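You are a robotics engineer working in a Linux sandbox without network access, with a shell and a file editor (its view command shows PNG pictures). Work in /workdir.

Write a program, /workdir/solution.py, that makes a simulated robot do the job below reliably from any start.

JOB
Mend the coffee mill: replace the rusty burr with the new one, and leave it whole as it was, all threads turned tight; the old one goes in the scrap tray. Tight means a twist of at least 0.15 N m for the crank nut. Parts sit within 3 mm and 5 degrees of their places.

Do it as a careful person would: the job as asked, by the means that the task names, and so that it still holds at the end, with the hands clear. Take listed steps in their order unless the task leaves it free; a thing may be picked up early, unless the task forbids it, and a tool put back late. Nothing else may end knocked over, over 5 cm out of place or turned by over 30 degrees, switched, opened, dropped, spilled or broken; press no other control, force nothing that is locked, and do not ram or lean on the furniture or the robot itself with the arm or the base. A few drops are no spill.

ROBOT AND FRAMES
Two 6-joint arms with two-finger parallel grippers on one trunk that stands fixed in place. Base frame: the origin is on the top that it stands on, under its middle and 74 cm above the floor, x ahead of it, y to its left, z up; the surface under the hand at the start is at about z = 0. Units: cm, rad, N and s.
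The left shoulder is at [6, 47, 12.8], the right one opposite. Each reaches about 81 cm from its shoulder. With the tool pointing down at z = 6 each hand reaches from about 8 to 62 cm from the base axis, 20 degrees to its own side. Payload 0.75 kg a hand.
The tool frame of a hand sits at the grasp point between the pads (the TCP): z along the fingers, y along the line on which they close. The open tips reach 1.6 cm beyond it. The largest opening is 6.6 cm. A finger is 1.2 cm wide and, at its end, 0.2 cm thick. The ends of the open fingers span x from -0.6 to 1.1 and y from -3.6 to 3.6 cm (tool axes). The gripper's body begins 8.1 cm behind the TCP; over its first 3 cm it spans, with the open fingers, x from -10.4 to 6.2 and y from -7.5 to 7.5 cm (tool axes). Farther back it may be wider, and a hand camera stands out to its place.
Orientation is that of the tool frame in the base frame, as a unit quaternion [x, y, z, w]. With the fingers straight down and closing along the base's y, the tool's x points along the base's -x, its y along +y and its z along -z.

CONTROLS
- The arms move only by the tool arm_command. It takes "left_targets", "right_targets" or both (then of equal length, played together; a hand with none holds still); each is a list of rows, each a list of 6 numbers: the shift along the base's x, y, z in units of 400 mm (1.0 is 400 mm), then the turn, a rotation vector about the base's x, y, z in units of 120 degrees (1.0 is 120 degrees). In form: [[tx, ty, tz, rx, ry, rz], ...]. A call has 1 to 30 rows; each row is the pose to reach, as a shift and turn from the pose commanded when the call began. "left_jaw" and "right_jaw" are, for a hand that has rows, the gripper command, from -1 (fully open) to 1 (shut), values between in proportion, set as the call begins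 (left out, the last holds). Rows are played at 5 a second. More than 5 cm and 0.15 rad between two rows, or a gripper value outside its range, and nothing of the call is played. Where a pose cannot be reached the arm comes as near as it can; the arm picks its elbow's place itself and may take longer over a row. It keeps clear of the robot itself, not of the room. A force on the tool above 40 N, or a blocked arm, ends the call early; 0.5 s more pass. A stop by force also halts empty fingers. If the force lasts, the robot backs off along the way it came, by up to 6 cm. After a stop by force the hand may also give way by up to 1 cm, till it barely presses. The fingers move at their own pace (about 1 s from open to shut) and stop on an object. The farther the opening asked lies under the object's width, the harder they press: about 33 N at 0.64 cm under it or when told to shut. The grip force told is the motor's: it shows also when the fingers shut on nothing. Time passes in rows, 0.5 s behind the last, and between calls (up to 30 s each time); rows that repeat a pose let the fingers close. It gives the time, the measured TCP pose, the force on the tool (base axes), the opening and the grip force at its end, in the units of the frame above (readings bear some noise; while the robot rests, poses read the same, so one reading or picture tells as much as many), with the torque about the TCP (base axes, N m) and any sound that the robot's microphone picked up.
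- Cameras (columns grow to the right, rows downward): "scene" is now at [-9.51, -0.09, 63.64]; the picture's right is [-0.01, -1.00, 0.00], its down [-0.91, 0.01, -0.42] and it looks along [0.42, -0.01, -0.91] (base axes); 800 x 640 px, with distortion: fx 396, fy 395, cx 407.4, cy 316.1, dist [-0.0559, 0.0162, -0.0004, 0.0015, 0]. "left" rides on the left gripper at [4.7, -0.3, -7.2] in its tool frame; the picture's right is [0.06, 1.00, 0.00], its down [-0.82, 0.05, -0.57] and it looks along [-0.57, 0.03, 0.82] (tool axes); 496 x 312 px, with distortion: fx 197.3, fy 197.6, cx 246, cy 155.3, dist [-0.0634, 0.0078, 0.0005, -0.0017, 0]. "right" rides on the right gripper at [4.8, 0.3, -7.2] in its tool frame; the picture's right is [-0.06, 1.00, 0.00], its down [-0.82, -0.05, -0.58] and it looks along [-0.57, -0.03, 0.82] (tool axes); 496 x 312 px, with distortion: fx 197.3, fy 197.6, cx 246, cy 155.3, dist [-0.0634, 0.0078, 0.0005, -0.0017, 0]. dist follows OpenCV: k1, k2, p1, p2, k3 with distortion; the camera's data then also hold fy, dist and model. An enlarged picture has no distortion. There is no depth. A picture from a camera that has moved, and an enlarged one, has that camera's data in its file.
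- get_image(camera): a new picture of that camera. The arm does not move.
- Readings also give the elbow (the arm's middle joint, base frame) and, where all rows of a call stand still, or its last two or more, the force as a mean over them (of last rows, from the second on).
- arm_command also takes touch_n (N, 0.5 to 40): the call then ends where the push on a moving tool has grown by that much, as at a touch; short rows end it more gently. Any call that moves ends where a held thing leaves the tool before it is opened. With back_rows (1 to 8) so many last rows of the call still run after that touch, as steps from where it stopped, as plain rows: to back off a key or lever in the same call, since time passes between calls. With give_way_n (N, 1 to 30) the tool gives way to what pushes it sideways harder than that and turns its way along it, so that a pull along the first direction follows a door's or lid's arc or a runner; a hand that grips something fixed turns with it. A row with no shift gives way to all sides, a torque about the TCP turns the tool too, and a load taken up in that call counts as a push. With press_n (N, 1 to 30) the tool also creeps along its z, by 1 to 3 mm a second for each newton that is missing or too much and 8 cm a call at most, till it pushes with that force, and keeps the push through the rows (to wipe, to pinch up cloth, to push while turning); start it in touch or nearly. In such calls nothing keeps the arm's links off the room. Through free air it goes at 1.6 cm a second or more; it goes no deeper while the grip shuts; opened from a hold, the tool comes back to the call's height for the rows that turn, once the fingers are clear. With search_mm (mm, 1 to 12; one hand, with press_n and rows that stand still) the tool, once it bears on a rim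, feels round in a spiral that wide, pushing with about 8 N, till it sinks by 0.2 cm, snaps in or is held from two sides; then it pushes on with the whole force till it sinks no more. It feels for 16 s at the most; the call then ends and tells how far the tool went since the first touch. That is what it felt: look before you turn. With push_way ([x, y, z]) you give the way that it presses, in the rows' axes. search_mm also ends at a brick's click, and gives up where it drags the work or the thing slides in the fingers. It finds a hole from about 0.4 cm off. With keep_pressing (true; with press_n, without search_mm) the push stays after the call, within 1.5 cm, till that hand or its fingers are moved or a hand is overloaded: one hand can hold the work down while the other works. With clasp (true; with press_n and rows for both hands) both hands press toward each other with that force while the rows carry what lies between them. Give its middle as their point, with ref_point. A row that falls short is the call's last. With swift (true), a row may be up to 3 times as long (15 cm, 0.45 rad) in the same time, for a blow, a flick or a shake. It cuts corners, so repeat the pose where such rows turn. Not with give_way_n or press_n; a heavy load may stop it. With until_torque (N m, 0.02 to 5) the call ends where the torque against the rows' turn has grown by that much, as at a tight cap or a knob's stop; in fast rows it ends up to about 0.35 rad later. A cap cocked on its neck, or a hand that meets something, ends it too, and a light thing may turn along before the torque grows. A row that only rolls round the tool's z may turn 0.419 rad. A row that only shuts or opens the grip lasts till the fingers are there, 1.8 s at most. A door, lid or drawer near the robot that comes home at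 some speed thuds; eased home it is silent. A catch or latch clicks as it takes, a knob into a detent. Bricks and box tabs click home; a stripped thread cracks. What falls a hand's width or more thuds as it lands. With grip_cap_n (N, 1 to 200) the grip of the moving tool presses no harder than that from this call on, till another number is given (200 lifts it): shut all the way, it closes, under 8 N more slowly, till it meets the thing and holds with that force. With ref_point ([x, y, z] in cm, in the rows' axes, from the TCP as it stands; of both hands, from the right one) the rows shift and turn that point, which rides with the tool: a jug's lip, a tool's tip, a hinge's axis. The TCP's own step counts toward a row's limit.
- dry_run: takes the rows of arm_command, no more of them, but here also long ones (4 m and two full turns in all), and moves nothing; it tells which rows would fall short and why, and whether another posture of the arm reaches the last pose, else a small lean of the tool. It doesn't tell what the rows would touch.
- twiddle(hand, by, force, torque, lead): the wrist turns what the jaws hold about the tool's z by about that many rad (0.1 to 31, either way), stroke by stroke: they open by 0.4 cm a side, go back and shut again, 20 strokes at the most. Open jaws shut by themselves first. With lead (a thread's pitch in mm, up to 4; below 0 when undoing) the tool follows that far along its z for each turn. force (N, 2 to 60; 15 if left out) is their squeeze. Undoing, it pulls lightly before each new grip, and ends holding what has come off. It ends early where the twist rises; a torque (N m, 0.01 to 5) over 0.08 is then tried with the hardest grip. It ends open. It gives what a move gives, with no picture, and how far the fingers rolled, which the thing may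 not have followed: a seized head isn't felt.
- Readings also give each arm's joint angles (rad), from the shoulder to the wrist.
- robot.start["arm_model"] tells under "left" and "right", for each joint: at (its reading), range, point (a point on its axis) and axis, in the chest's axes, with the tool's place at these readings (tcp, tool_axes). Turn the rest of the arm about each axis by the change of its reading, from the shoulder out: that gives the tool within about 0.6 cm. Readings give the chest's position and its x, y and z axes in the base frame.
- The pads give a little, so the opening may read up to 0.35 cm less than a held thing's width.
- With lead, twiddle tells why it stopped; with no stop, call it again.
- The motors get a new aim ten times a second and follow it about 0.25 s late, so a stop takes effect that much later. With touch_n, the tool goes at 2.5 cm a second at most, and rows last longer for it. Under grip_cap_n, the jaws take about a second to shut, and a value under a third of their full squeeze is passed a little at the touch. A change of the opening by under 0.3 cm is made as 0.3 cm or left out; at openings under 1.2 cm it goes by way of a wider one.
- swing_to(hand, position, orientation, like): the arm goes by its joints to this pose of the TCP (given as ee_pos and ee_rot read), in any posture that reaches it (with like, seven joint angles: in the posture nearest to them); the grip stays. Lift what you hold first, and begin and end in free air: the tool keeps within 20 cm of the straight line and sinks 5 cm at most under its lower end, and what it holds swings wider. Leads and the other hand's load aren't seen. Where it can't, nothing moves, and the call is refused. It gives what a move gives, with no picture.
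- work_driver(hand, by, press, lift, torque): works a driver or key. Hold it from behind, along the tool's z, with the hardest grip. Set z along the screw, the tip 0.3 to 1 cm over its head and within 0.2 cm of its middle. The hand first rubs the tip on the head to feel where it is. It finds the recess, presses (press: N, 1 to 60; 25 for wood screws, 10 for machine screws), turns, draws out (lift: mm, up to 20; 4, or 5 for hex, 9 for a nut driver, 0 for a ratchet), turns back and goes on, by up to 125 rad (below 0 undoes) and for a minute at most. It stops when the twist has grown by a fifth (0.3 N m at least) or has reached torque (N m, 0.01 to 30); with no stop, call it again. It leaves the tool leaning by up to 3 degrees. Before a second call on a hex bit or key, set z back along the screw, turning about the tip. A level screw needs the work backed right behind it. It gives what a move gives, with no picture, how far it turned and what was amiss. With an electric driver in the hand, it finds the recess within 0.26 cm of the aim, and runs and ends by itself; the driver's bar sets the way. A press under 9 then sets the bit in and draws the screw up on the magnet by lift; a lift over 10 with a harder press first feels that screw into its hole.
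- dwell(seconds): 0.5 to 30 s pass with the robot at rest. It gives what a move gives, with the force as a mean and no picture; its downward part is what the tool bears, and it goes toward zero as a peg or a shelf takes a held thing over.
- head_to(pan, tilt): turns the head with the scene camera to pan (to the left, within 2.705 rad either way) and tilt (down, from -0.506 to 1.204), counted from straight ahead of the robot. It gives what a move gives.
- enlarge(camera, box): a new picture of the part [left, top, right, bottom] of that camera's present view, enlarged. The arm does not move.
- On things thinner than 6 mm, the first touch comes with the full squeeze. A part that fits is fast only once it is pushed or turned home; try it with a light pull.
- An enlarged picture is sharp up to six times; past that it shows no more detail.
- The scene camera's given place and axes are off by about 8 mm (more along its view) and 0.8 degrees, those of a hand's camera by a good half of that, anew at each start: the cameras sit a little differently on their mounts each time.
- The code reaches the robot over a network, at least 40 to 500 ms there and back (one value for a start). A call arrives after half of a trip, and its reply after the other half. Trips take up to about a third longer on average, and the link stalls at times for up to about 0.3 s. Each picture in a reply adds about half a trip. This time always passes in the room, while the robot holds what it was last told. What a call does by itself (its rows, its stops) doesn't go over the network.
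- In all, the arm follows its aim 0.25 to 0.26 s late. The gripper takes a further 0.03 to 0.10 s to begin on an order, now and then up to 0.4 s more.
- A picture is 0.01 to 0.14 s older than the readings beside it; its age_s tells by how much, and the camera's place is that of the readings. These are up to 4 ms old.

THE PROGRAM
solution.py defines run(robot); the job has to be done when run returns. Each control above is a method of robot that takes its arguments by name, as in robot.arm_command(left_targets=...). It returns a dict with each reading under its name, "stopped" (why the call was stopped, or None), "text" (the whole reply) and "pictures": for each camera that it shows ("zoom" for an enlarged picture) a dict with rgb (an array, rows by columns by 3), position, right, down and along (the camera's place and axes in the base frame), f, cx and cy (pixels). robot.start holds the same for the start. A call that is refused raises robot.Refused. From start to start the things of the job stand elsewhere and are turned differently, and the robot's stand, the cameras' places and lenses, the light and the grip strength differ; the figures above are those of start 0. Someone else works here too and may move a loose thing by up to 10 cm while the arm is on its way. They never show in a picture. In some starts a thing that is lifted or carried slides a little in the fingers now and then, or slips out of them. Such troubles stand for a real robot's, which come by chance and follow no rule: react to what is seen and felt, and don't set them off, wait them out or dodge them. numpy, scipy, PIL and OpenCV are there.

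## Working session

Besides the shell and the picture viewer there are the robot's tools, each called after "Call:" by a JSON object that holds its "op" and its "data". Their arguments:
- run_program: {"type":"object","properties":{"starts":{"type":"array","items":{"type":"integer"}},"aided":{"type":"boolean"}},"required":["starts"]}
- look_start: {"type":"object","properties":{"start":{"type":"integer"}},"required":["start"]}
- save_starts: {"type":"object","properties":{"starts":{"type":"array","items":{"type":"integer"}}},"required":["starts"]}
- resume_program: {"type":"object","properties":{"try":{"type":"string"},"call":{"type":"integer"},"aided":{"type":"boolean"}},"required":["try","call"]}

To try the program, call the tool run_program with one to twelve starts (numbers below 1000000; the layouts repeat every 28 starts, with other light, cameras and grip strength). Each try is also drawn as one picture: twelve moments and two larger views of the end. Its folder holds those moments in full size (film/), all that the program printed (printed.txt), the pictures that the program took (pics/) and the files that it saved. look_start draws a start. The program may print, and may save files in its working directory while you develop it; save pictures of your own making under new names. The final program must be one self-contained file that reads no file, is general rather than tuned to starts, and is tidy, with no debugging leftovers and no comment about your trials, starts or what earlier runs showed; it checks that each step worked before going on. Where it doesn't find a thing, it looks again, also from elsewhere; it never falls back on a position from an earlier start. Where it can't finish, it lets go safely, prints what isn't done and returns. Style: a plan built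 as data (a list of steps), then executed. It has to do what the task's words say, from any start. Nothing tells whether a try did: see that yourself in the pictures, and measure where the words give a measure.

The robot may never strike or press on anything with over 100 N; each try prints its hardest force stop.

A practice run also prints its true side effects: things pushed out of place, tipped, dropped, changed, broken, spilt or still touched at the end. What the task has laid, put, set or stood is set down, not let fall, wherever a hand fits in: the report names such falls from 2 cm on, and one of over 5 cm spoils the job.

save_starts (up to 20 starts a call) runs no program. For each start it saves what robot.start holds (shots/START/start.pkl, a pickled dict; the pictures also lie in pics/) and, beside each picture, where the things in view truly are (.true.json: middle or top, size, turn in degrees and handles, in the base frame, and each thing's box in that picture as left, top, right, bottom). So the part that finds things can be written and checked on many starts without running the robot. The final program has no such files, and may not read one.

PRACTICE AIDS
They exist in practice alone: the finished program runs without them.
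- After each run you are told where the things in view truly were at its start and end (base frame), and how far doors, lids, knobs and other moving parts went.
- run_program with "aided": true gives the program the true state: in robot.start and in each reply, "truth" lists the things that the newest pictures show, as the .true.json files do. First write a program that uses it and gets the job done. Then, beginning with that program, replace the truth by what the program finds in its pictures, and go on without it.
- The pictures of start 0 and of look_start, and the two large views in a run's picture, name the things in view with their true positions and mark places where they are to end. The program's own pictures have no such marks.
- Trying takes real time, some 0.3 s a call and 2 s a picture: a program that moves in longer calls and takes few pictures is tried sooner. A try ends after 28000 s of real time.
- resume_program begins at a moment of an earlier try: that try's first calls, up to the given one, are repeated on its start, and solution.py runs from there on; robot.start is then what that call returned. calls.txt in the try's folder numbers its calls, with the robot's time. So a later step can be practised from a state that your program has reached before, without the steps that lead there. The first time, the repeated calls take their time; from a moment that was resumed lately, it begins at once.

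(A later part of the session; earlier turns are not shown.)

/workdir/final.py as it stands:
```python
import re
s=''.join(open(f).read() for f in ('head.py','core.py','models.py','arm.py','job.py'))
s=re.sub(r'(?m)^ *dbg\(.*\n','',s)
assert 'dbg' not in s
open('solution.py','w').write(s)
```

```bash
cd /workdir && python final.py && python -c "import solution" && awk 'length>120{print FILENAME": "FNR}' solution.py; grep -n "open(\|pickle\|dbg\|truth\|tru(" solution.py; wc -l solution.py; cp solution.py cand_053.py; diff good_046.py solution.py; head -40 solution.py
```

```text
1896 solution.py
387c387
<     """Points on the fingers, the lower part of the gripper's body and the camera, in the tool frame."""
---
>     """Points on the fingers, the gripper's body, the wrist and the camera, in the tool frame."""
393a394
>                       grid((4, 2), (4, 4), (3, 3)) + (0, 0, -19),
517c518,523
<         self.tumbled, self.decoys = False, []
---
>         self.tumbled, self.decoys, self.misses = False, [], 0
> 
>     def dismiss(self):
>         """Has the next search pass over what was taken for the part."""
>         self.decoys.append(carry(self.place, self.hull))
>         self.place, self.misses = None, 0
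563c569
<          [(0, 1.8), (1.0, 1.8)], []),
---
>          [(0, 1.8), (1.0, 1.8)], [(90, 0, 0, 0.5, 3.7)]),
850a857,860
> def backed(tool, distance):
>     return tool @ rigid((0, 0, -distance))
> 
> 
902,905c912,915
<     def ceiling(self, pose):
<         """How high the TCP gets over the place of this pose, with the fingers down."""
<         room = ARM_LENGTH ** 2 - np.sum((pose[:2, 3] - self.shoulder[:2]) ** 2)
<         return self.shoulder[2] - HAND_LENGTH + np.sqrt(max(room, 0))
---
>     def ceiling(self, tool):
>         """The greatest height to which this tool pose can be raised."""
>         wrist = backed(tool, HAND_LENGTH)[:3, 3] - self.shoulder
>         return tool[2, 3] - wrist[2] + np.sqrt(max(ARM_LENGTH ** 2 - wrist[:2] @ wrist[:2], 0))
1083c1093
<         path = [start.copy(), *across]
---
>         path, lowest = [start.copy(), *across], min(start[2, 3], goal[2, 3])
1085c1095
<             pose[2, 3] = min(max(pose[2, 3], level), self.ceiling(pose))
---
>             pose[2, 3] = min(max(pose[2, 3], level), max(self.ceiling(pose), lowest))
1130,1133d1139
< def backed(tool, distance):
<     return tool @ rigid((0, 0, -distance))
< 
< 
1552c1558
<             if hand is not self.worker and hand.ceiling(hand.mill) < 24.5:
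---
>             if hand is not self.worker and hand.ceiling(hand.mill @ DOWN) < 24.5:
1556c1562,1564
<         for _ in range(8):
---
>         if part.misses > 1:
>             part.dismiss()
>         for count in range(8):
1564a1573
>             part.misses += 1
1565a1575
>             part.misses = 0
1569c1579
<             self.put_aside(hand)
---
>             self.put_aside(hand, farther=2 * count)
1584c1594
<             part.place, part.decoys = None, [*part.decoys, carry(part.place, part.hull)]
---
>             part.dismiss()
1597c1607
<     def put_aside(self, hand, shared=False):
---
>     def put_aside(self, hand, shared=False, farther=0):
1603c1613
<         cost = away + 3 * np.maximum(14.5 - away, 0) + 12 * (np.abs(cells[:, 1]) < 10) * (not shared)
---
>         cost = away + 3 * np.maximum(14.5 + farther - away, 0) + 12 * (np.abs(cells[:, 1]) < 10) * (not shared)
1730c1740
<             burr.decoys.append(carry(burr.place, burr.hull))
---
>             burr.dismiss()
1867c1877
<         return self.attempt(action) or any(self.attempt(self.recover, action) for _ in range(6))
---
>         return self.attempt(action) or any(self.attempt(self.recover, action) for _ in range(8))
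"""Mends the coffee mill: takes it apart, swaps the rusty burr for the new one and builds it up again.

Things are found by fitting their outlines to edges in the pictures. Each sight of the mill also
corrects the arm's joint offsets, so that a part can be lowered over the spindle by eye.
PLAN lists the steps; each checks its own result and is begun again after a mishap.
"""
import copy
from collections import namedtuple
from itertools import product

import cv2
import numpy as np
from scipy.ndimage import distance_transform_edt, gaussian_filter1d
from scipy.spatial.transform import Rotation

# ---------------------------------------------------------------- geometry


def rigid(shift=(0, 0, 0), turn=(0, 0, 0)):
    """A 4x4 pose from a shift and a rotation vector."""
    pose = np.eye(4)
    pose[:3, :3] = cv2.Rodrigues(np.array(turn, float))[0]
    pose[:3, 3] = shift
    return pose


def inv(pose):
    return np.linalg.inv(pose)


def carry(pose, points):
    return np.asarray(points, float) @ pose[:3, :3].T + pose[:3, 3]


def turn_of(pose):
    return Rotation.from_matrix(pose[:3, :3]).as_rotvec()


def unit(v):
    return v / (np.linalg.norm(v, axis=-1, keepdims=True) + 1e-12)
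```

Call:
{"op": "run_program", "data": {"starts": [136,137,138,139,140,141,142,143,144,145,146,147]}}

```text
start 136: the program ran to its end; ended at 852 s after 461 calls; force stops 0; side effects: none; picture: runs/053_start136/film.png
truly, at the start (base frame, cm): coffee mill middle [14.5, -5.0, 8.6], turned 90.0 degrees; new burr middle [24.9, -35.8, 1.9], turned -132.0 degrees; bean hopper middle [14.5, -5.0, 10.1], turned 90.0 degrees; setting ring middle [14.5, -5.0, 14.0], turned 90.0 degrees; mill crank middle [14.5, -2.8, 16.0], turned 90.0 degrees; crank nut middle [14.5, -5.0, 16.7], turned 90.0 degrees; rusty burr middle [14.5, -5.0, 8.8], turned 90.0 degrees; scrap tray top [16.6, 23.4, 0.4], turned 104.0 degrees; scrap tray middle [16.6, 23.4, 1.3], turned 104.0 degrees; spares tray middle [27.3, -34.6, 0.8], turned 91.0 degrees
truly, at the end (base frame, cm): coffee mill middle [14.5, -5.0, 8.6], turned 90.0 degrees; new burr middle [14.5, -4.9, 8.8], turned -121.0 degrees; bean hopper middle [14.5, -5.0, 10.1], turned 90.0 degrees; setting ring middle [14.5, -5.0, 14.0], turned 88.0 degrees; mill crank middle [14.4, -2.8, 16.0], turned 92.0 degrees; crank nut middle [14.5, -5.0, 16.7], turned -30.0 degrees; rusty burr middle [16.9, 23.9, 1.9], turned 91.0 degrees; scrap tray top [16.6, 23.4, 0.4], turned 104.0 degrees; spares tray middle [27.3, -34.6, 0.8], turned 91.0 degrees; scrap tray middle [16.6, 23.4, 1.3], turned 104.0 degrees
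nut tightened to 0.27 N m
done

start 137: the program ran to its end; ended at 873 s after 483 calls; force stops 0; side effects: none; picture: runs/053_start137/film.png
truly, at the start (base frame, cm): coffee mill middle [14.5, -5.0, 8.6], turned 90.0 degrees; new burr middle [18.4, -32.6, 1.9], turned -175.0 degrees; bean hopper middle [14.5, -5.0, 10.1], turned 90.0 degrees; setting ring middle [14.5, -5.0, 14.0], turned 90.0 degrees; mill crank middle [14.5, -2.8, 16.0], turned 90.0 degrees; crank nut middle [14.5, -5.0, 16.7], turned 90.0 degrees; rusty burr middle [14.5, -5.0, 8.8], turned 90.0 degrees; scrap tray top [17.9, 27.5, 0.4], turned 69.0 degrees; scrap tray middle [17.9, 27.5, 1.3], turned 69.0 degrees; spares tray middle [22.5, -32.2, 0.8], turned 88.0 degrees
truly, at the end (base frame, cm): coffee mill middle [14.5, -5.0, 8.6], turned 90.0 degrees; new burr middle [14.5, -5.0, 8.8], turned -180.0 degrees; bean hopper middle [14.5, -5.0, 10.1], turned 89.0 degrees; setting ring middle [14.5, -5.0, 14.0], turned 89.0 degrees; mill crank middle [14.4, -2.8, 16.0], turned 90.0 degrees; crank nut middle [14.5, -5.0, 16.7], turned -14.0 degrees; rusty burr middle [18.3, 28.0, 1.9], turned 89.0 degrees; scrap tray top [17.9, 27.5, 0.4], turned 69.0 degrees; spares tray middle [22.5, -32.2, 0.8], turned 88.0 degrees; scrap tray middle [17.9, 27.5, 1.3], turned 69.0 degrees
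mishap: the fingers missed the nut
nut tightened to 0.36 N m
done

start 138: the program ran to its end; ended at 762 s after 441 calls; force stops 0; side effects: none; picture: runs/053_start138/film.png
truly, at the start (base frame, cm): coffee mill middle [19.5, 0.0, 8.6], turned 90.0 degrees; new burr middle [24.1, -33.4, 1.9], turned 78.0 degrees; bean hopper middle [19.5, 0.0, 10.1], turned 90.0 degrees; setting ring middle [19.5, 0.0, 14.0], turned 90.0 degrees; mill crank middle [19.5, 2.2, 16.0], turned 90.0 degrees; crank nut middle [19.5, 0.0, 16.7], turned 90.0 degrees; rusty burr middle [19.5, 0.0, 8.8], turned 90.0 degrees; scrap tray top [31.6, 33.6, 0.4], turned 63.0 degrees; scrap tray middle [31.6, 33.6, 1.3], turned 63.0 degrees; spares tray middle [22.4, -30.2, 0.8], turned 82.0 degrees
truly, at the end (base frame, cm): coffee mill middle [19.5, 0.0, 8.6], turned 90.0 degrees; new burr middle [19.4, 0.0, 8.8], turned 90.0 degrees; bean hopper middle [19.5, -0.1, 10.1], turned 91.0 degrees; setting ring middle [19.5, 0.0, 14.0], turned 89.0 degrees; mill crank middle [19.4, 2.2, 16.0], turned 92.0 degrees; crank nut middle [19.5, 0.0, 16.7], turned 26.0 degrees; rusty burr middle [31.1, 33.9, 1.9], turned 90.0 degrees; scrap tray top [31.6, 33.6, 0.4], turned 63.0 degrees; spares tray middle [22.4, -30.2, 0.8], turned 82.0 degrees; scrap tray middle [31.6, 33.6, 1.3], turned 63.0 degrees
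nut tightened to 0.40 N m
done

start 139: the program ran to its end; ended at 710 s after 418 calls; force stops 0; side effects: none; picture: runs/053_start139/film.png
truly, at the start (base frame, cm): coffee mill middle [19.5, 0.0, 8.6], turned 90.0 degrees; new burr middle [35.2, -42.1, 1.5], turned -63.0 degrees; bean hopper middle [19.5, 0.0, 10.1], turned 90.0 degrees; setting ring middle [19.5, 0.0, 14.0], turned 90.0 degrees; mill crank middle [19.5, 2.2, 16.0], turned 90.0 degrees; crank nut middle [19.5, 0.0, 16.7], turned 90.0 degrees; rusty burr middle [19.5, 0.0, 8.8], turned 90.0 degrees; scrap tray top [20.4, 31.5, 0.4], turned 94.0 degrees; scrap tray middle [20.4, 31.5, 1.3], turned 94.0 degrees; spares tray middle [26.7, -30.7, 0.8], turned 94.0 degrees
truly, at the end (base frame, cm): coffee mill middle [19.5, 0.0, 8.6], turned 90.0 degrees; new burr middle [19.5, -0.1, 8.8], turned -60.0 degrees; bean hopper middle [19.5, -0.1, 10.1], turned 90.0 degrees; setting ring middle [19.6, 0.0, 14.0], turned 87.0 degrees; mill crank middle [19.4, 2.2, 16.0], turned 91.0 degrees; crank nut middle [19.5, 0.0, 16.7], turned -32.0 degrees; rusty burr middle [19.9, 31.6, 1.9], turned 90.0 degrees; scrap tray top [20.5, 31.4, 0.4], turned 94.0 degrees; scrap tray middle [20.5, 31.4, 1.3], turned 94.0 degrees; spares tray middle [26.7, -30.7, 0.8], turned 94.0 degrees
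nut tightened to 0.29 N m
done

start 140: the program ran to its end; ended at 747 s after 439 calls; force stops 0; side effects: none; picture: runs/053_start140/film.png
truly, at the start (base frame, cm): coffee mill middle [14.5, -5.0, 8.6], turned 90.0 degrees; new burr middle [22.8, -38.3, 1.9], turned 80.0 degrees; bean hopper middle [14.5, -5.0, 10.1], turned 90.0 degrees; setting ring middle [14.5, -5.0, 14.0], turned 90.0 degrees; mill crank middle [14.5, -2.8, 16.0], turned 90.0 degrees; crank nut middle [14.5, -5.0, 16.7], turned 90.0 degrees; rusty burr middle [14.5, -5.0, 8.8], turned 90.0 degrees; scrap tray top [25.3, 27.7, 0.4], turned 75.0 degrees; scrap tray middle [25.3, 27.7, 1.3], turned 75.0 degrees; spares tray middle [25.5, -38.5, 0.8], turned 99.0 degrees
truly, at the end (base frame, cm): coffee mill middle [14.5, -5.0, 8.6], turned 90.0 degrees; new burr middle [14.5, -5.0, 8.8], turned 90.0 degrees; bean hopper middle [14.4, -5.0, 10.1], turned 90.0 degrees; setting ring middle [14.5, -5.0, 14.0], turned 89.0 degrees; mill crank middle [14.4, -2.8, 16.0], turned 91.0 degrees; crank nut middle [14.5, -5.0, 16.7], turned 4.0 degrees; rusty burr middle [25.7, 28.0, 1.9], turned 90.0 degrees; scrap tray top [25.4, 27.6, 0.4], turned 75.0 degrees; scrap tray middle [25.4, 27.6, 1.3], turned 75.0 degrees; spares tray middle [25.5, -38.5, 0.8], turned 99.0 degrees
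nut tightened to 0.28 N m
done

start 141: the program ran to its end; ended at 945 s after 521 calls; force stops 0; side effects: none; picture: runs/053_start141/film.png
truly, at the start (base frame, cm): coffee mill middle [14.5, -5.0, 8.6], turned 90.0 degrees; new burr middle [20.1, -49.4, 1.5], turned -177.0 degrees; bean hopper middle [14.5, -5.0, 10.1], turned 90.0 degrees; setting ring middle [14.5, -5.0, 14.0], turned 90.0 degrees; mill crank middle [14.5, -2.8, 16.0], turned 90.0 degrees; crank nut middle [14.5, -5.0, 16.7], turned 90.0 degrees; rusty burr middle [14.5, -5.0, 8.8], turned 90.0 degrees; scrap tray top [30.0, 26.9, 0.4], turned 94.0 degrees; scrap tray middle [30.0, 26.9, 1.3], turned 94.0 degrees; spares tray middle [20.7, -34.4, 0.8], turned 109.0 degrees
truly, at the end (base frame, cm): coffee mill middle [14.5, -5.0, 8.6], turned 90.0 degrees; new burr middle [14.5, -5.0, 8.8], turned 150.0 degrees; bean hopper middle [14.5, -5.0, 10.1], turned 90.0 degrees; setting ring middle [14.5, -5.0, 14.0], turned 89.0 degrees; mill crank middle [14.4, -2.8, 16.0], turned 93.0 degrees; crank nut middle [14.5, -5.0, 16.7], turned 161.0 degrees; rusty burr middle [30.3, 27.6, 1.9], turned 90.0 degrees; scrap tray top [30.0, 26.9, 0.4], turned 94.0 degrees; spares tray middle [20.7, -34.4, 0.8], turned 109.0 degrees; scrap tray middle [30.0, 26.9, 1.3], turned 94.0 degrees
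mishap: the right hand falls short
nut tightened to 0.32 N m
done

start 142: the program ran to its end; ended at 798 s after 471 calls; force stops 0; side effects: none; picture: runs/053_start142/film.png
truly, at the start (base frame, cm): coffee mill middle [19.5, 5.0, 8.6], turned 90.0 degrees; new burr middle [37.1, -25.0, 1.9], turned 11.0 degrees; bean hopper middle [19.5, 5.0, 10.1], turned 90.0 degrees; setting ring middle [19.5, 5.0, 14.0], turned 90.0 degrees; mill crank middle [19.5, 7.2, 16.0], turned 90.0 degrees; crank nut middle [19.5, 5.0, 16.7], turned 90.0 degrees; rusty burr middle [19.5, 5.0, 8.8], turned 90.0 degrees; scrap tray top [23.8, 38.8, 0.4], turned 126.0 degrees; scrap tray middle [23.8, 38.8, 1.3], turned 126.0 degrees; spares tray middle [33.5, -22.4, 0.8], turned 87.0 degrees
truly, at the end (base frame, cm): coffee mill middle [19.5, 5.0, 8.6], turned 90.0 degrees; new burr middle [19.5, 5.0, 8.8], turned 0.0 degrees; bean hopper middle [19.5, 5.0, 10.1], turned 89.0 degrees; setting ring middle [19.5, 5.0, 14.0], turned 89.0 degrees; mill crank middle [19.6, 7.2, 16.0], turned 87.0 degrees; crank nut middle [19.5, 5.0, 16.7], turned 113.0 degrees; rusty burr middle [22.8, 38.2, 1.9], turned 90.0 degrees; scrap tray top [23.8, 38.8, 0.4], turned 126.0 degrees; scrap tray middle [23.8, 38.8, 1.3], turned 126.0 degrees; spares tray middle [33.5, -22.4, 0.8], turned 87.0 degrees
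nut tightened to 0.28 N m
done

start 143: the program ran to its end; ended at 830 s after 481 calls; force stops 0; side effects: none; picture: runs/053_start143/film.png
truly, at the start (base frame, cm): coffee mill middle [19.5, 5.0, 8.6], turned 90.0 degrees; new burr middle [36.1, -28.7, 1.5], turned 145.0 degrees; bean hopper middle [19.5, 5.0, 10.1], turned 90.0 degrees; setting ring middle [19.5, 5.0, 14.0], turned 90.0 degrees; mill crank middle [19.5, 7.2, 16.0], turned 90.0 degrees; crank nut middle [19.5, 5.0, 16.7], turned 90.0 degrees; rusty burr middle [19.5, 5.0, 8.8], turned 90.0 degrees; scrap tray top [23.4, 38.1, 0.4], turned 84.0 degrees; scrap tray middle [23.4, 38.1, 1.3], turned 84.0 degrees; spares tray middle [20.8, -26.8, 0.8], turned 74.0 degrees
truly, at the end (base frame, cm): coffee mill middle [19.5, 5.0, 8.6], turned 90.0 degrees; new burr middle [19.5, 5.0, 8.8], turned 150.0 degrees; bean hopper middle [19.5, 4.9, 10.1], turned 90.0 degrees; setting ring middle [19.5, 5.0, 14.0], turned 89.0 degrees; mill crank middle [19.5, 7.2, 16.0], turned 88.0 degrees; crank nut middle [19.5, 5.0, 16.7], turned -179.0 degrees; rusty burr middle [22.2, 37.2, 1.9], turned 90.0 degrees; scrap tray top [23.4, 38.1, 0.4], turned 84.0 degrees; scrap tray middle [23.4, 38.1, 1.3], turned 84.0 degrees; spares tray middle [20.8, -26.8, 0.8], turned 74.0 degrees
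nut tightened to 0.33 N m
done

start 144: the program ran to its end; ended at 983 s after 514 calls; force stops 0; side effects: none; picture: runs/053_start144/film.png
truly, at the start (base frame, cm): coffee mill middle [14.5, 5.0, 8.6], turned 90.0 degrees; new burr middle [21.5, -34.6, 1.9], turned -39.0 degrees; bean hopper middle [14.5, 5.0, 10.1], turned 90.0 degrees; setting ring middle [14.5, 5.0, 14.0], turned 90.0 degrees; mill crank middle [14.5, 7.2, 16.0], turned 90.0 degrees; crank nut middle [14.5, 5.0, 16.7], turned 90.0 degrees; rusty burr middle [14.5, 5.0, 8.8], turned 90.0 degrees; scrap tray top [29.6, 33.6, 0.4], turned 81.0 degrees; scrap tray middle [29.6, 33.6, 1.3], turned 81.0 degrees; spares tray middle [19.8, -30.1, 0.8], turned 83.0 degrees
truly, at the end (base frame, cm): coffee mill middle [14.5, 5.2, 8.6], turned 90.0 degrees; new burr middle [14.5, 5.2, 8.8], turned -28.0 degrees; bean hopper middle [14.4, 5.2, 10.1], turned 90.0 degrees; setting ring middle [14.5, 5.2, 14.0], turned 89.0 degrees; mill crank middle [14.4, 7.5, 16.0], turned 90.0 degrees; crank nut middle [14.5, 5.2, 16.7], turned -70.0 degrees; rusty burr middle [28.9, 32.7, 1.9], turned 90.0 degrees; scrap tray top [29.6, 33.6, 0.4], turned 81.0 degrees; scrap tray middle [29.6, 33.6, 1.3], turned 81.0 degrees; spares tray middle [19.8, -30.1, 0.8], turned 83.0 degrees
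mishap: stopped in row 7 (left hand): the held thing left the tool; the commanded pose is now the measured one
mishap: stopped in row 3 (left hand): the held thing left the tool; the commanded pose is now the measured one
mishap: stopped in row 5 (left hand): the held thing left the tool; the commanded pose is now the measured one
nut tightened to 0.22 N m
done

start 145: the program ran to its end; ended at 806 s after 454 calls; force stops 0; side effects: none; picture: runs/053_start145/film.png
truly, at the start (base frame, cm): coffee mill middle [19.5, 0.0, 8.6], turned 90.0 degrees; new burr middle [35.2, -36.5, 1.5], turned 168.0 degrees; bean hopper middle [19.5, 0.0, 10.1], turned 90.0 degrees; setting ring middle [19.5, 0.0, 14.0], turned 90.0 degrees; mill crank middle [19.5, 2.2, 16.0], turned 90.0 degrees; crank nut middle [19.5, 0.0, 16.7], turned 90.0 degrees; rusty burr middle [19.5, 0.0, 8.8], turned 90.0 degrees; scrap tray top [24.3, 35.3, 0.4], turned 104.0 degrees; scrap tray middle [24.3, 35.3, 1.3], turned 104.0 degrees; spares tray middle [24.0, -28.7, 0.8], turned 89.0 degrees
truly, at the end (base frame, cm): coffee mill middle [19.5, 0.0, 8.6], turned 90.0 degrees; new burr middle [19.5, 0.0, 8.8], turned -180.0 degrees; bean hopper middle [19.5, 0.0, 10.1], turned 90.0 degrees; setting ring middle [19.5, 0.0, 14.0], turned 89.0 degrees; mill crank middle [19.4, 2.2, 16.0], turned 92.0 degrees; crank nut middle [19.5, 0.0, 16.7], turned -101.0 degrees; rusty burr middle [24.1, 35.7, 1.9], turned 90.0 degrees; scrap tray top [24.3, 35.3, 0.4], turned 104.0 degrees; scrap tray middle [24.3, 35.3, 1.3], turned 104.0 degrees; spares tray middle [24.0, -28.7, 0.8], turned 89.0 degrees
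nut tightened to 0.32 N m
done

start 146: the program ran to its end; ended at 719 s after 369 calls; force stops 0; side effects: burr nut on the floor; picture: runs/053_start146/film.png
truly, at the start (base frame, cm): coffee mill middle [14.5, -5.0, 8.6], turned 90.0 degrees; new burr middle [24.7, -33.9, 1.9], turned -116.0 degrees; bean hopper middle [14.5, -5.0, 10.1], turned 90.0 degrees; setting ring middle [14.5, -5.0, 14.0], turned 90.0 degrees; mill crank middle [14.5, -2.8, 16.0], turned 90.0 degrees; crank nut middle [14.5, -5.0, 16.7], turned 90.0 degrees; rusty burr middle [14.5, -5.0, 8.8], turned 90.0 degrees; scrap tray top [15.3, 25.5, 0.4], turned 86.0 degrees; scrap tray middle [15.3, 25.5, 1.3], turned 86.0 degrees; spares tray middle [26.9, -37.0, 0.8], turned 116.0 degrees
truly, at the end (base frame, cm): coffee mill middle [14.5, -5.0, 8.6], turned 90.0 degrees; new burr middle [24.7, -33.9, 1.9], turned -116.0 degrees; bean hopper middle [14.5, -5.0, 10.1], turned 90.0 degrees; setting ring middle [14.5, -5.0, 14.0], turned 90.0 degrees; mill crank middle [14.5, -2.7, 15.9], turned 90.0 degrees; rusty burr middle [14.5, -5.0, 8.8], turned 90.0 degrees; scrap tray top [15.3, 25.5, 0.4], turned 86.0 degrees; spares tray middle [26.9, -37.0, 0.8], turned 116.0 degrees; scrap tray middle [15.3, 25.5, 1.3], turned 86.0 degrees
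mishap: stopped in row 7 (right hand): the held thing left the tool; the commanded pose is now the measured one
mishap: the nut is not to be seen
mishap: the nut is not to be seen
mishap: the nut is not to be seen
mishap: the nut is not to be seen
mishap: the nut is not to be seen
mishap: the nut is not to be seen
mishap: the nut is not to be seen
mishap: the nut is not to be seen
not done: park (nut); park (crank); park (ring); park (sleeve); park (hopper); scrap (rusty burr); install (new burr); install (hopper); install (sleeve); install (ring); install (crank); install (nut); tighten (nut); finish (rusty burr)

start 147: the program ran to its end; ended at 894 s after 473 calls; force stops 0; side effects: none; picture: runs/053_start147/film.png
truly, at the start (base frame, cm): coffee mill middle [19.5, 5.0, 8.6], turned 90.0 degrees; new burr middle [27.2, -31.0, 1.9], turned -1.0 degrees; bean hopper middle [19.5, 5.0, 10.1], turned 90.0 degrees; setting ring middle [19.5, 5.0, 14.0], turned 90.0 degrees; mill crank middle [19.5, 7.2, 16.0], turned 90.0 degrees; crank nut middle [19.5, 5.0, 16.7], turned 90.0 degrees; rusty burr middle [19.5, 5.0, 8.8], turned 90.0 degrees; scrap tray top [18.9, 33.6, 0.4], turned 118.0 degrees; scrap tray middle [18.9, 33.6, 1.3], turned 118.0 degrees; spares tray middle [30.2, -28.0, 0.8], turned 88.0 degrees
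truly, at the end (base frame, cm): coffee mill middle [19.5, 5.0, 8.6], turned 90.0 degrees; new burr middle [19.5, 4.9, 8.8], turned 0.0 degrees; bean hopper middle [19.5, 5.0, 10.1], turned 90.0 degrees; setting ring middle [19.5, 5.0, 14.0], turned 89.0 degrees; mill crank middle [19.5, 7.2, 16.0], turned 89.0 degrees; crank nut middle [19.5, 5.0, 16.7], turned -155.0 degrees; rusty burr middle [19.1, 33.8, 1.9], turned 94.0 degrees; scrap tray top [18.9, 33.6, 0.4], turned 118.0 degrees; scrap tray middle [18.9, 33.6, 1.3], turned 118.0 degrees; spares tray middle [30.2, -27.9, 0.8], turned 88.0 degrees
mishap: stopped in row 5 (left hand): the held thing left the tool; the commanded pose is now the measured one
mishap: the fingers missed the nut
nut tightened to 0.26 N m
done
```

View /workdir/runs/053_start146/film.png

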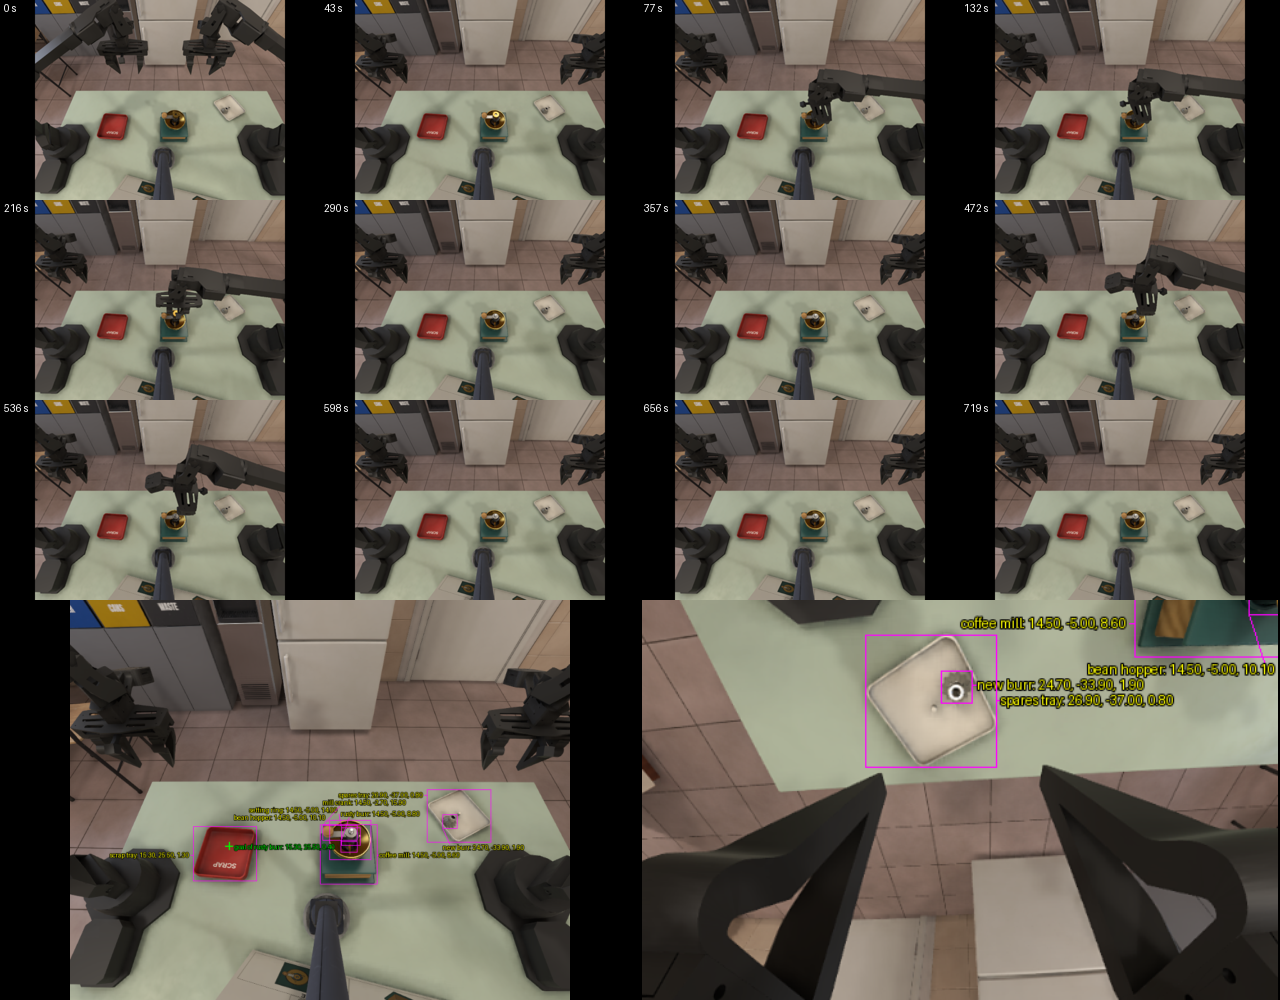

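```bash
cd /workdir; sed -n '85,125p' runs/053_start146/calls.txt | cut -c1-160; ls runs/053_start146/pics | grep png | sed -n '20,45p'; echo; grep -n "swing_to" runs/053_start141/calls.txt; ls runs/053_start141
```

```text
85 166.8 s arm_command
86 168.0 s arm_command
87 171.1 s arm_command
88 171.2 s enlarge
89 173.4 s arm_command
90 175.4 s arm_command
91 177.4 s arm_command
92 179.4 s arm_command
93 183.0 s arm_command
94 184.6 s arm_command
95 187.6 s arm_command
96 187.7 s enlarge
97 189.7 s arm_command
98 193.3 s arm_command
99 195.4 s arm_command
100 198.4 s arm_command
101 198.5 s enlarge
102 200.5 s arm_command
103 204.1 s arm_command
104 205.3 s arm_command
105 211.3 s arm_command
106 211.4 s enlarge
107 212.8 s arm_command
108 214.6 s arm_command
109 216.0 s arm_command
110 217.6 s arm_command
111 217.7 s enlarge
112 218.2 s enlarge
113 218.5 s get_image
114 219.4 s dry_run
115 221.8 s arm_command
116 222.6 s swing_to
117 223.6 s arm_command
118 224.5 s swing_to
119 225.9 s arm_command
120 229.1 s arm_command
121 229.2 s get_image
122 231.9 s get_image
123 232.1 s enlarge
124 234.8 s enlarge
125 237.4 s enlarge
035_zoom.png
039_zoom.png
042_zoom.png
051_zoom.png
058_zoom.png
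064_zoom.png
071_zoom.png
079_zoom.png
085_zoom.png
093_zoom.png
099_zoom.png
105_zoom.png
111_zoom.png
120_zoom.png
126_zoom.png
132_zoom.png
138_zoom.png
139_zoom.png
140_scene.png
148_scene.png
149_scene.png
150_zoom.png
151_zoom.png
152_zoom.png
153_zoom.png
154_zoom.png

1:1 0.9 s swing_to
2:2 2.0 s swing_to
243:243 459.8 s swing_to
244:244 460.8 s swing_to
246:246 464.1 s swing_to
calls.txt
film
film.png
pics
printed.txt
solution.py
```

```bash
cd /workdir && sed -n '222,262p' runs/053_start141/calls.txt | cut -c1-100 | paste - - ; cat runs/045_start113/printed.txt; ls -d runs/*start1 runs/*start29 runs/*start57 runs/*start85 runs/*start113 2>/dev/null; ls runs/053_start141/film; grep -l "falls short" runs/0{33,43,45,46,53}_*/printed.txt
```

```text
222 428.4 s arm_command	223 430.5 s arm_command
224 432.1 s arm_command	225 433.9 s arm_command
226 434.2 s enlarge	227 435.0 s dry_run
228 439.0 s arm_command	229 439.4 s enlarge
230 441.1 s arm_command	231 443.1 s arm_command
232 444.6 s arm_command	233 446.6 s arm_command
234 446.8 s enlarge	235 450.3 s arm_command
236 450.6 s get_image	237 451.1 s dry_run
238 454.6 s arm_command	239 454.9 s enlarge
240 455.8 s dry_run	241 457.4 s arm_command
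242 458.8 s arm_command	243 459.8 s swing_to
244 460.8 s swing_to	245 463.1 s arm_command
246 464.1 s swing_to	247 465.5 s arm_command
248 469.6 s arm_command	249 469.9 s get_image
250 472.2 s dry_run	251 472.6 s dry_run
252 472.9 s dry_run	253 473.2 s dry_run
254 473.6 s dry_run	255 473.9 s dry_run
256 474.2 s dry_run	257 474.6 s dry_run
258 474.9 s dry_run	259 475.2 s dry_run
260 475.7 s dry_run	261 476.0 s dry_run
262 476.3 s dry_run	
done
runs/002_start1
runs/019_start1
runs/023_start1
runs/030_start29
runs/031_start29
runs/044_start57
runs/045_start113
00_0s.png
01_35s.png
02_91s.png
03_137s.png
04_205s.png
05_270s.png
06_381s.png
07_496s.png
08_594s.png
09_695s.png
10_860s.png
11_945s.png
runs/053_start141/printed.txt
```

View /workdir/runs/053_start141/film.png

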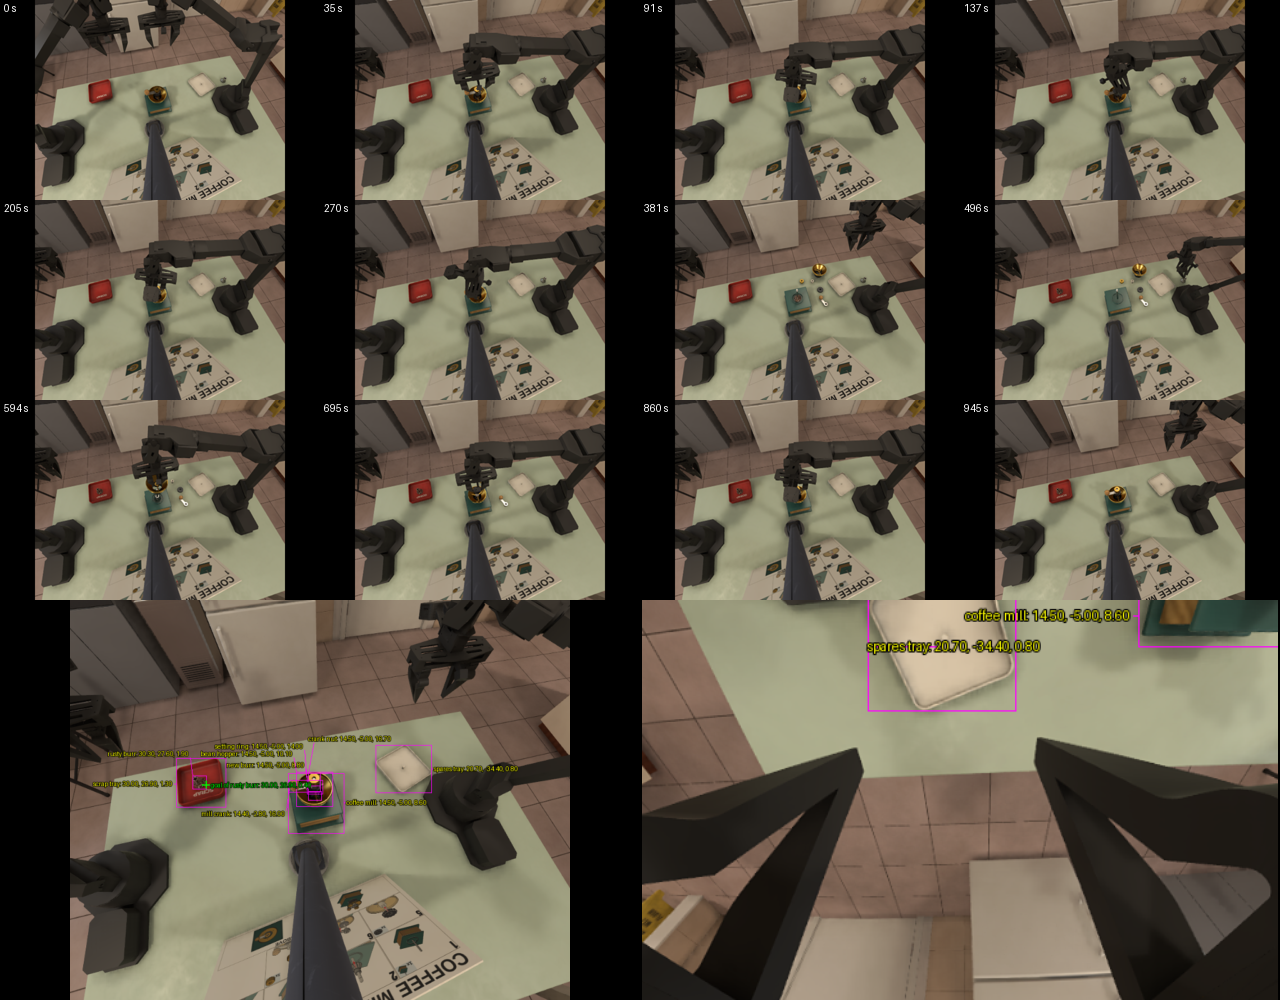

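```bash
cd /workdir && cmp solution.py runs/053_start147/solution.py && echo same && cp solution.py good_053.py && python - <<'E'
import cv2,glob,numpy as np
ims=[]
for s in range(136,148):
    f=sorted(glob.glob(f'runs/053_start{s}/film/*.png'))[-1]
    im=cv2.imread(f);h,w=im.shape[:2]
    im=cv2.resize(im[int(h*.12):int(h*.78),int(w*.1):int(w*.9)],(480,317))
    cv2.putText(im,str(s),(5,22),0,.8,(0,255,255),2);ims.append(im)
cv2.imwrite('v/ends053.png',np.vstack([np.hstack(ims[i:i+3]) for i in range(0,12,3)]))
E
```

```text
same
```

View /workdir/v/ends053.png

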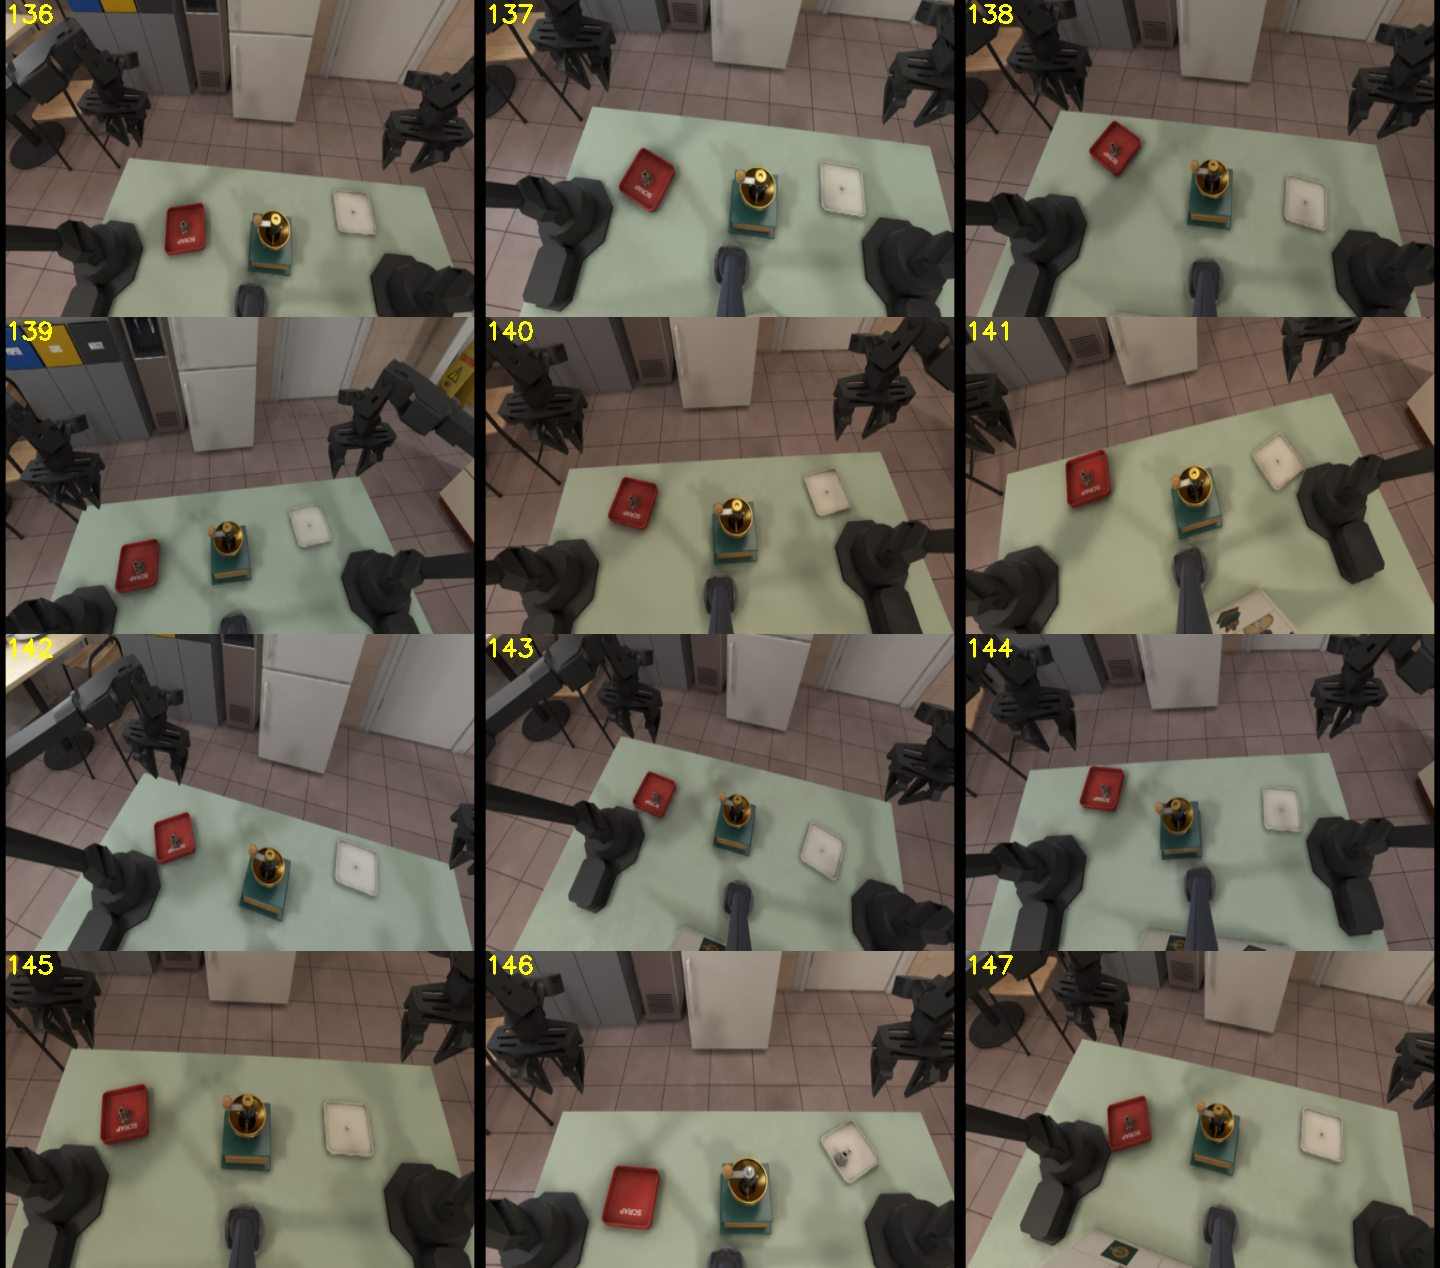

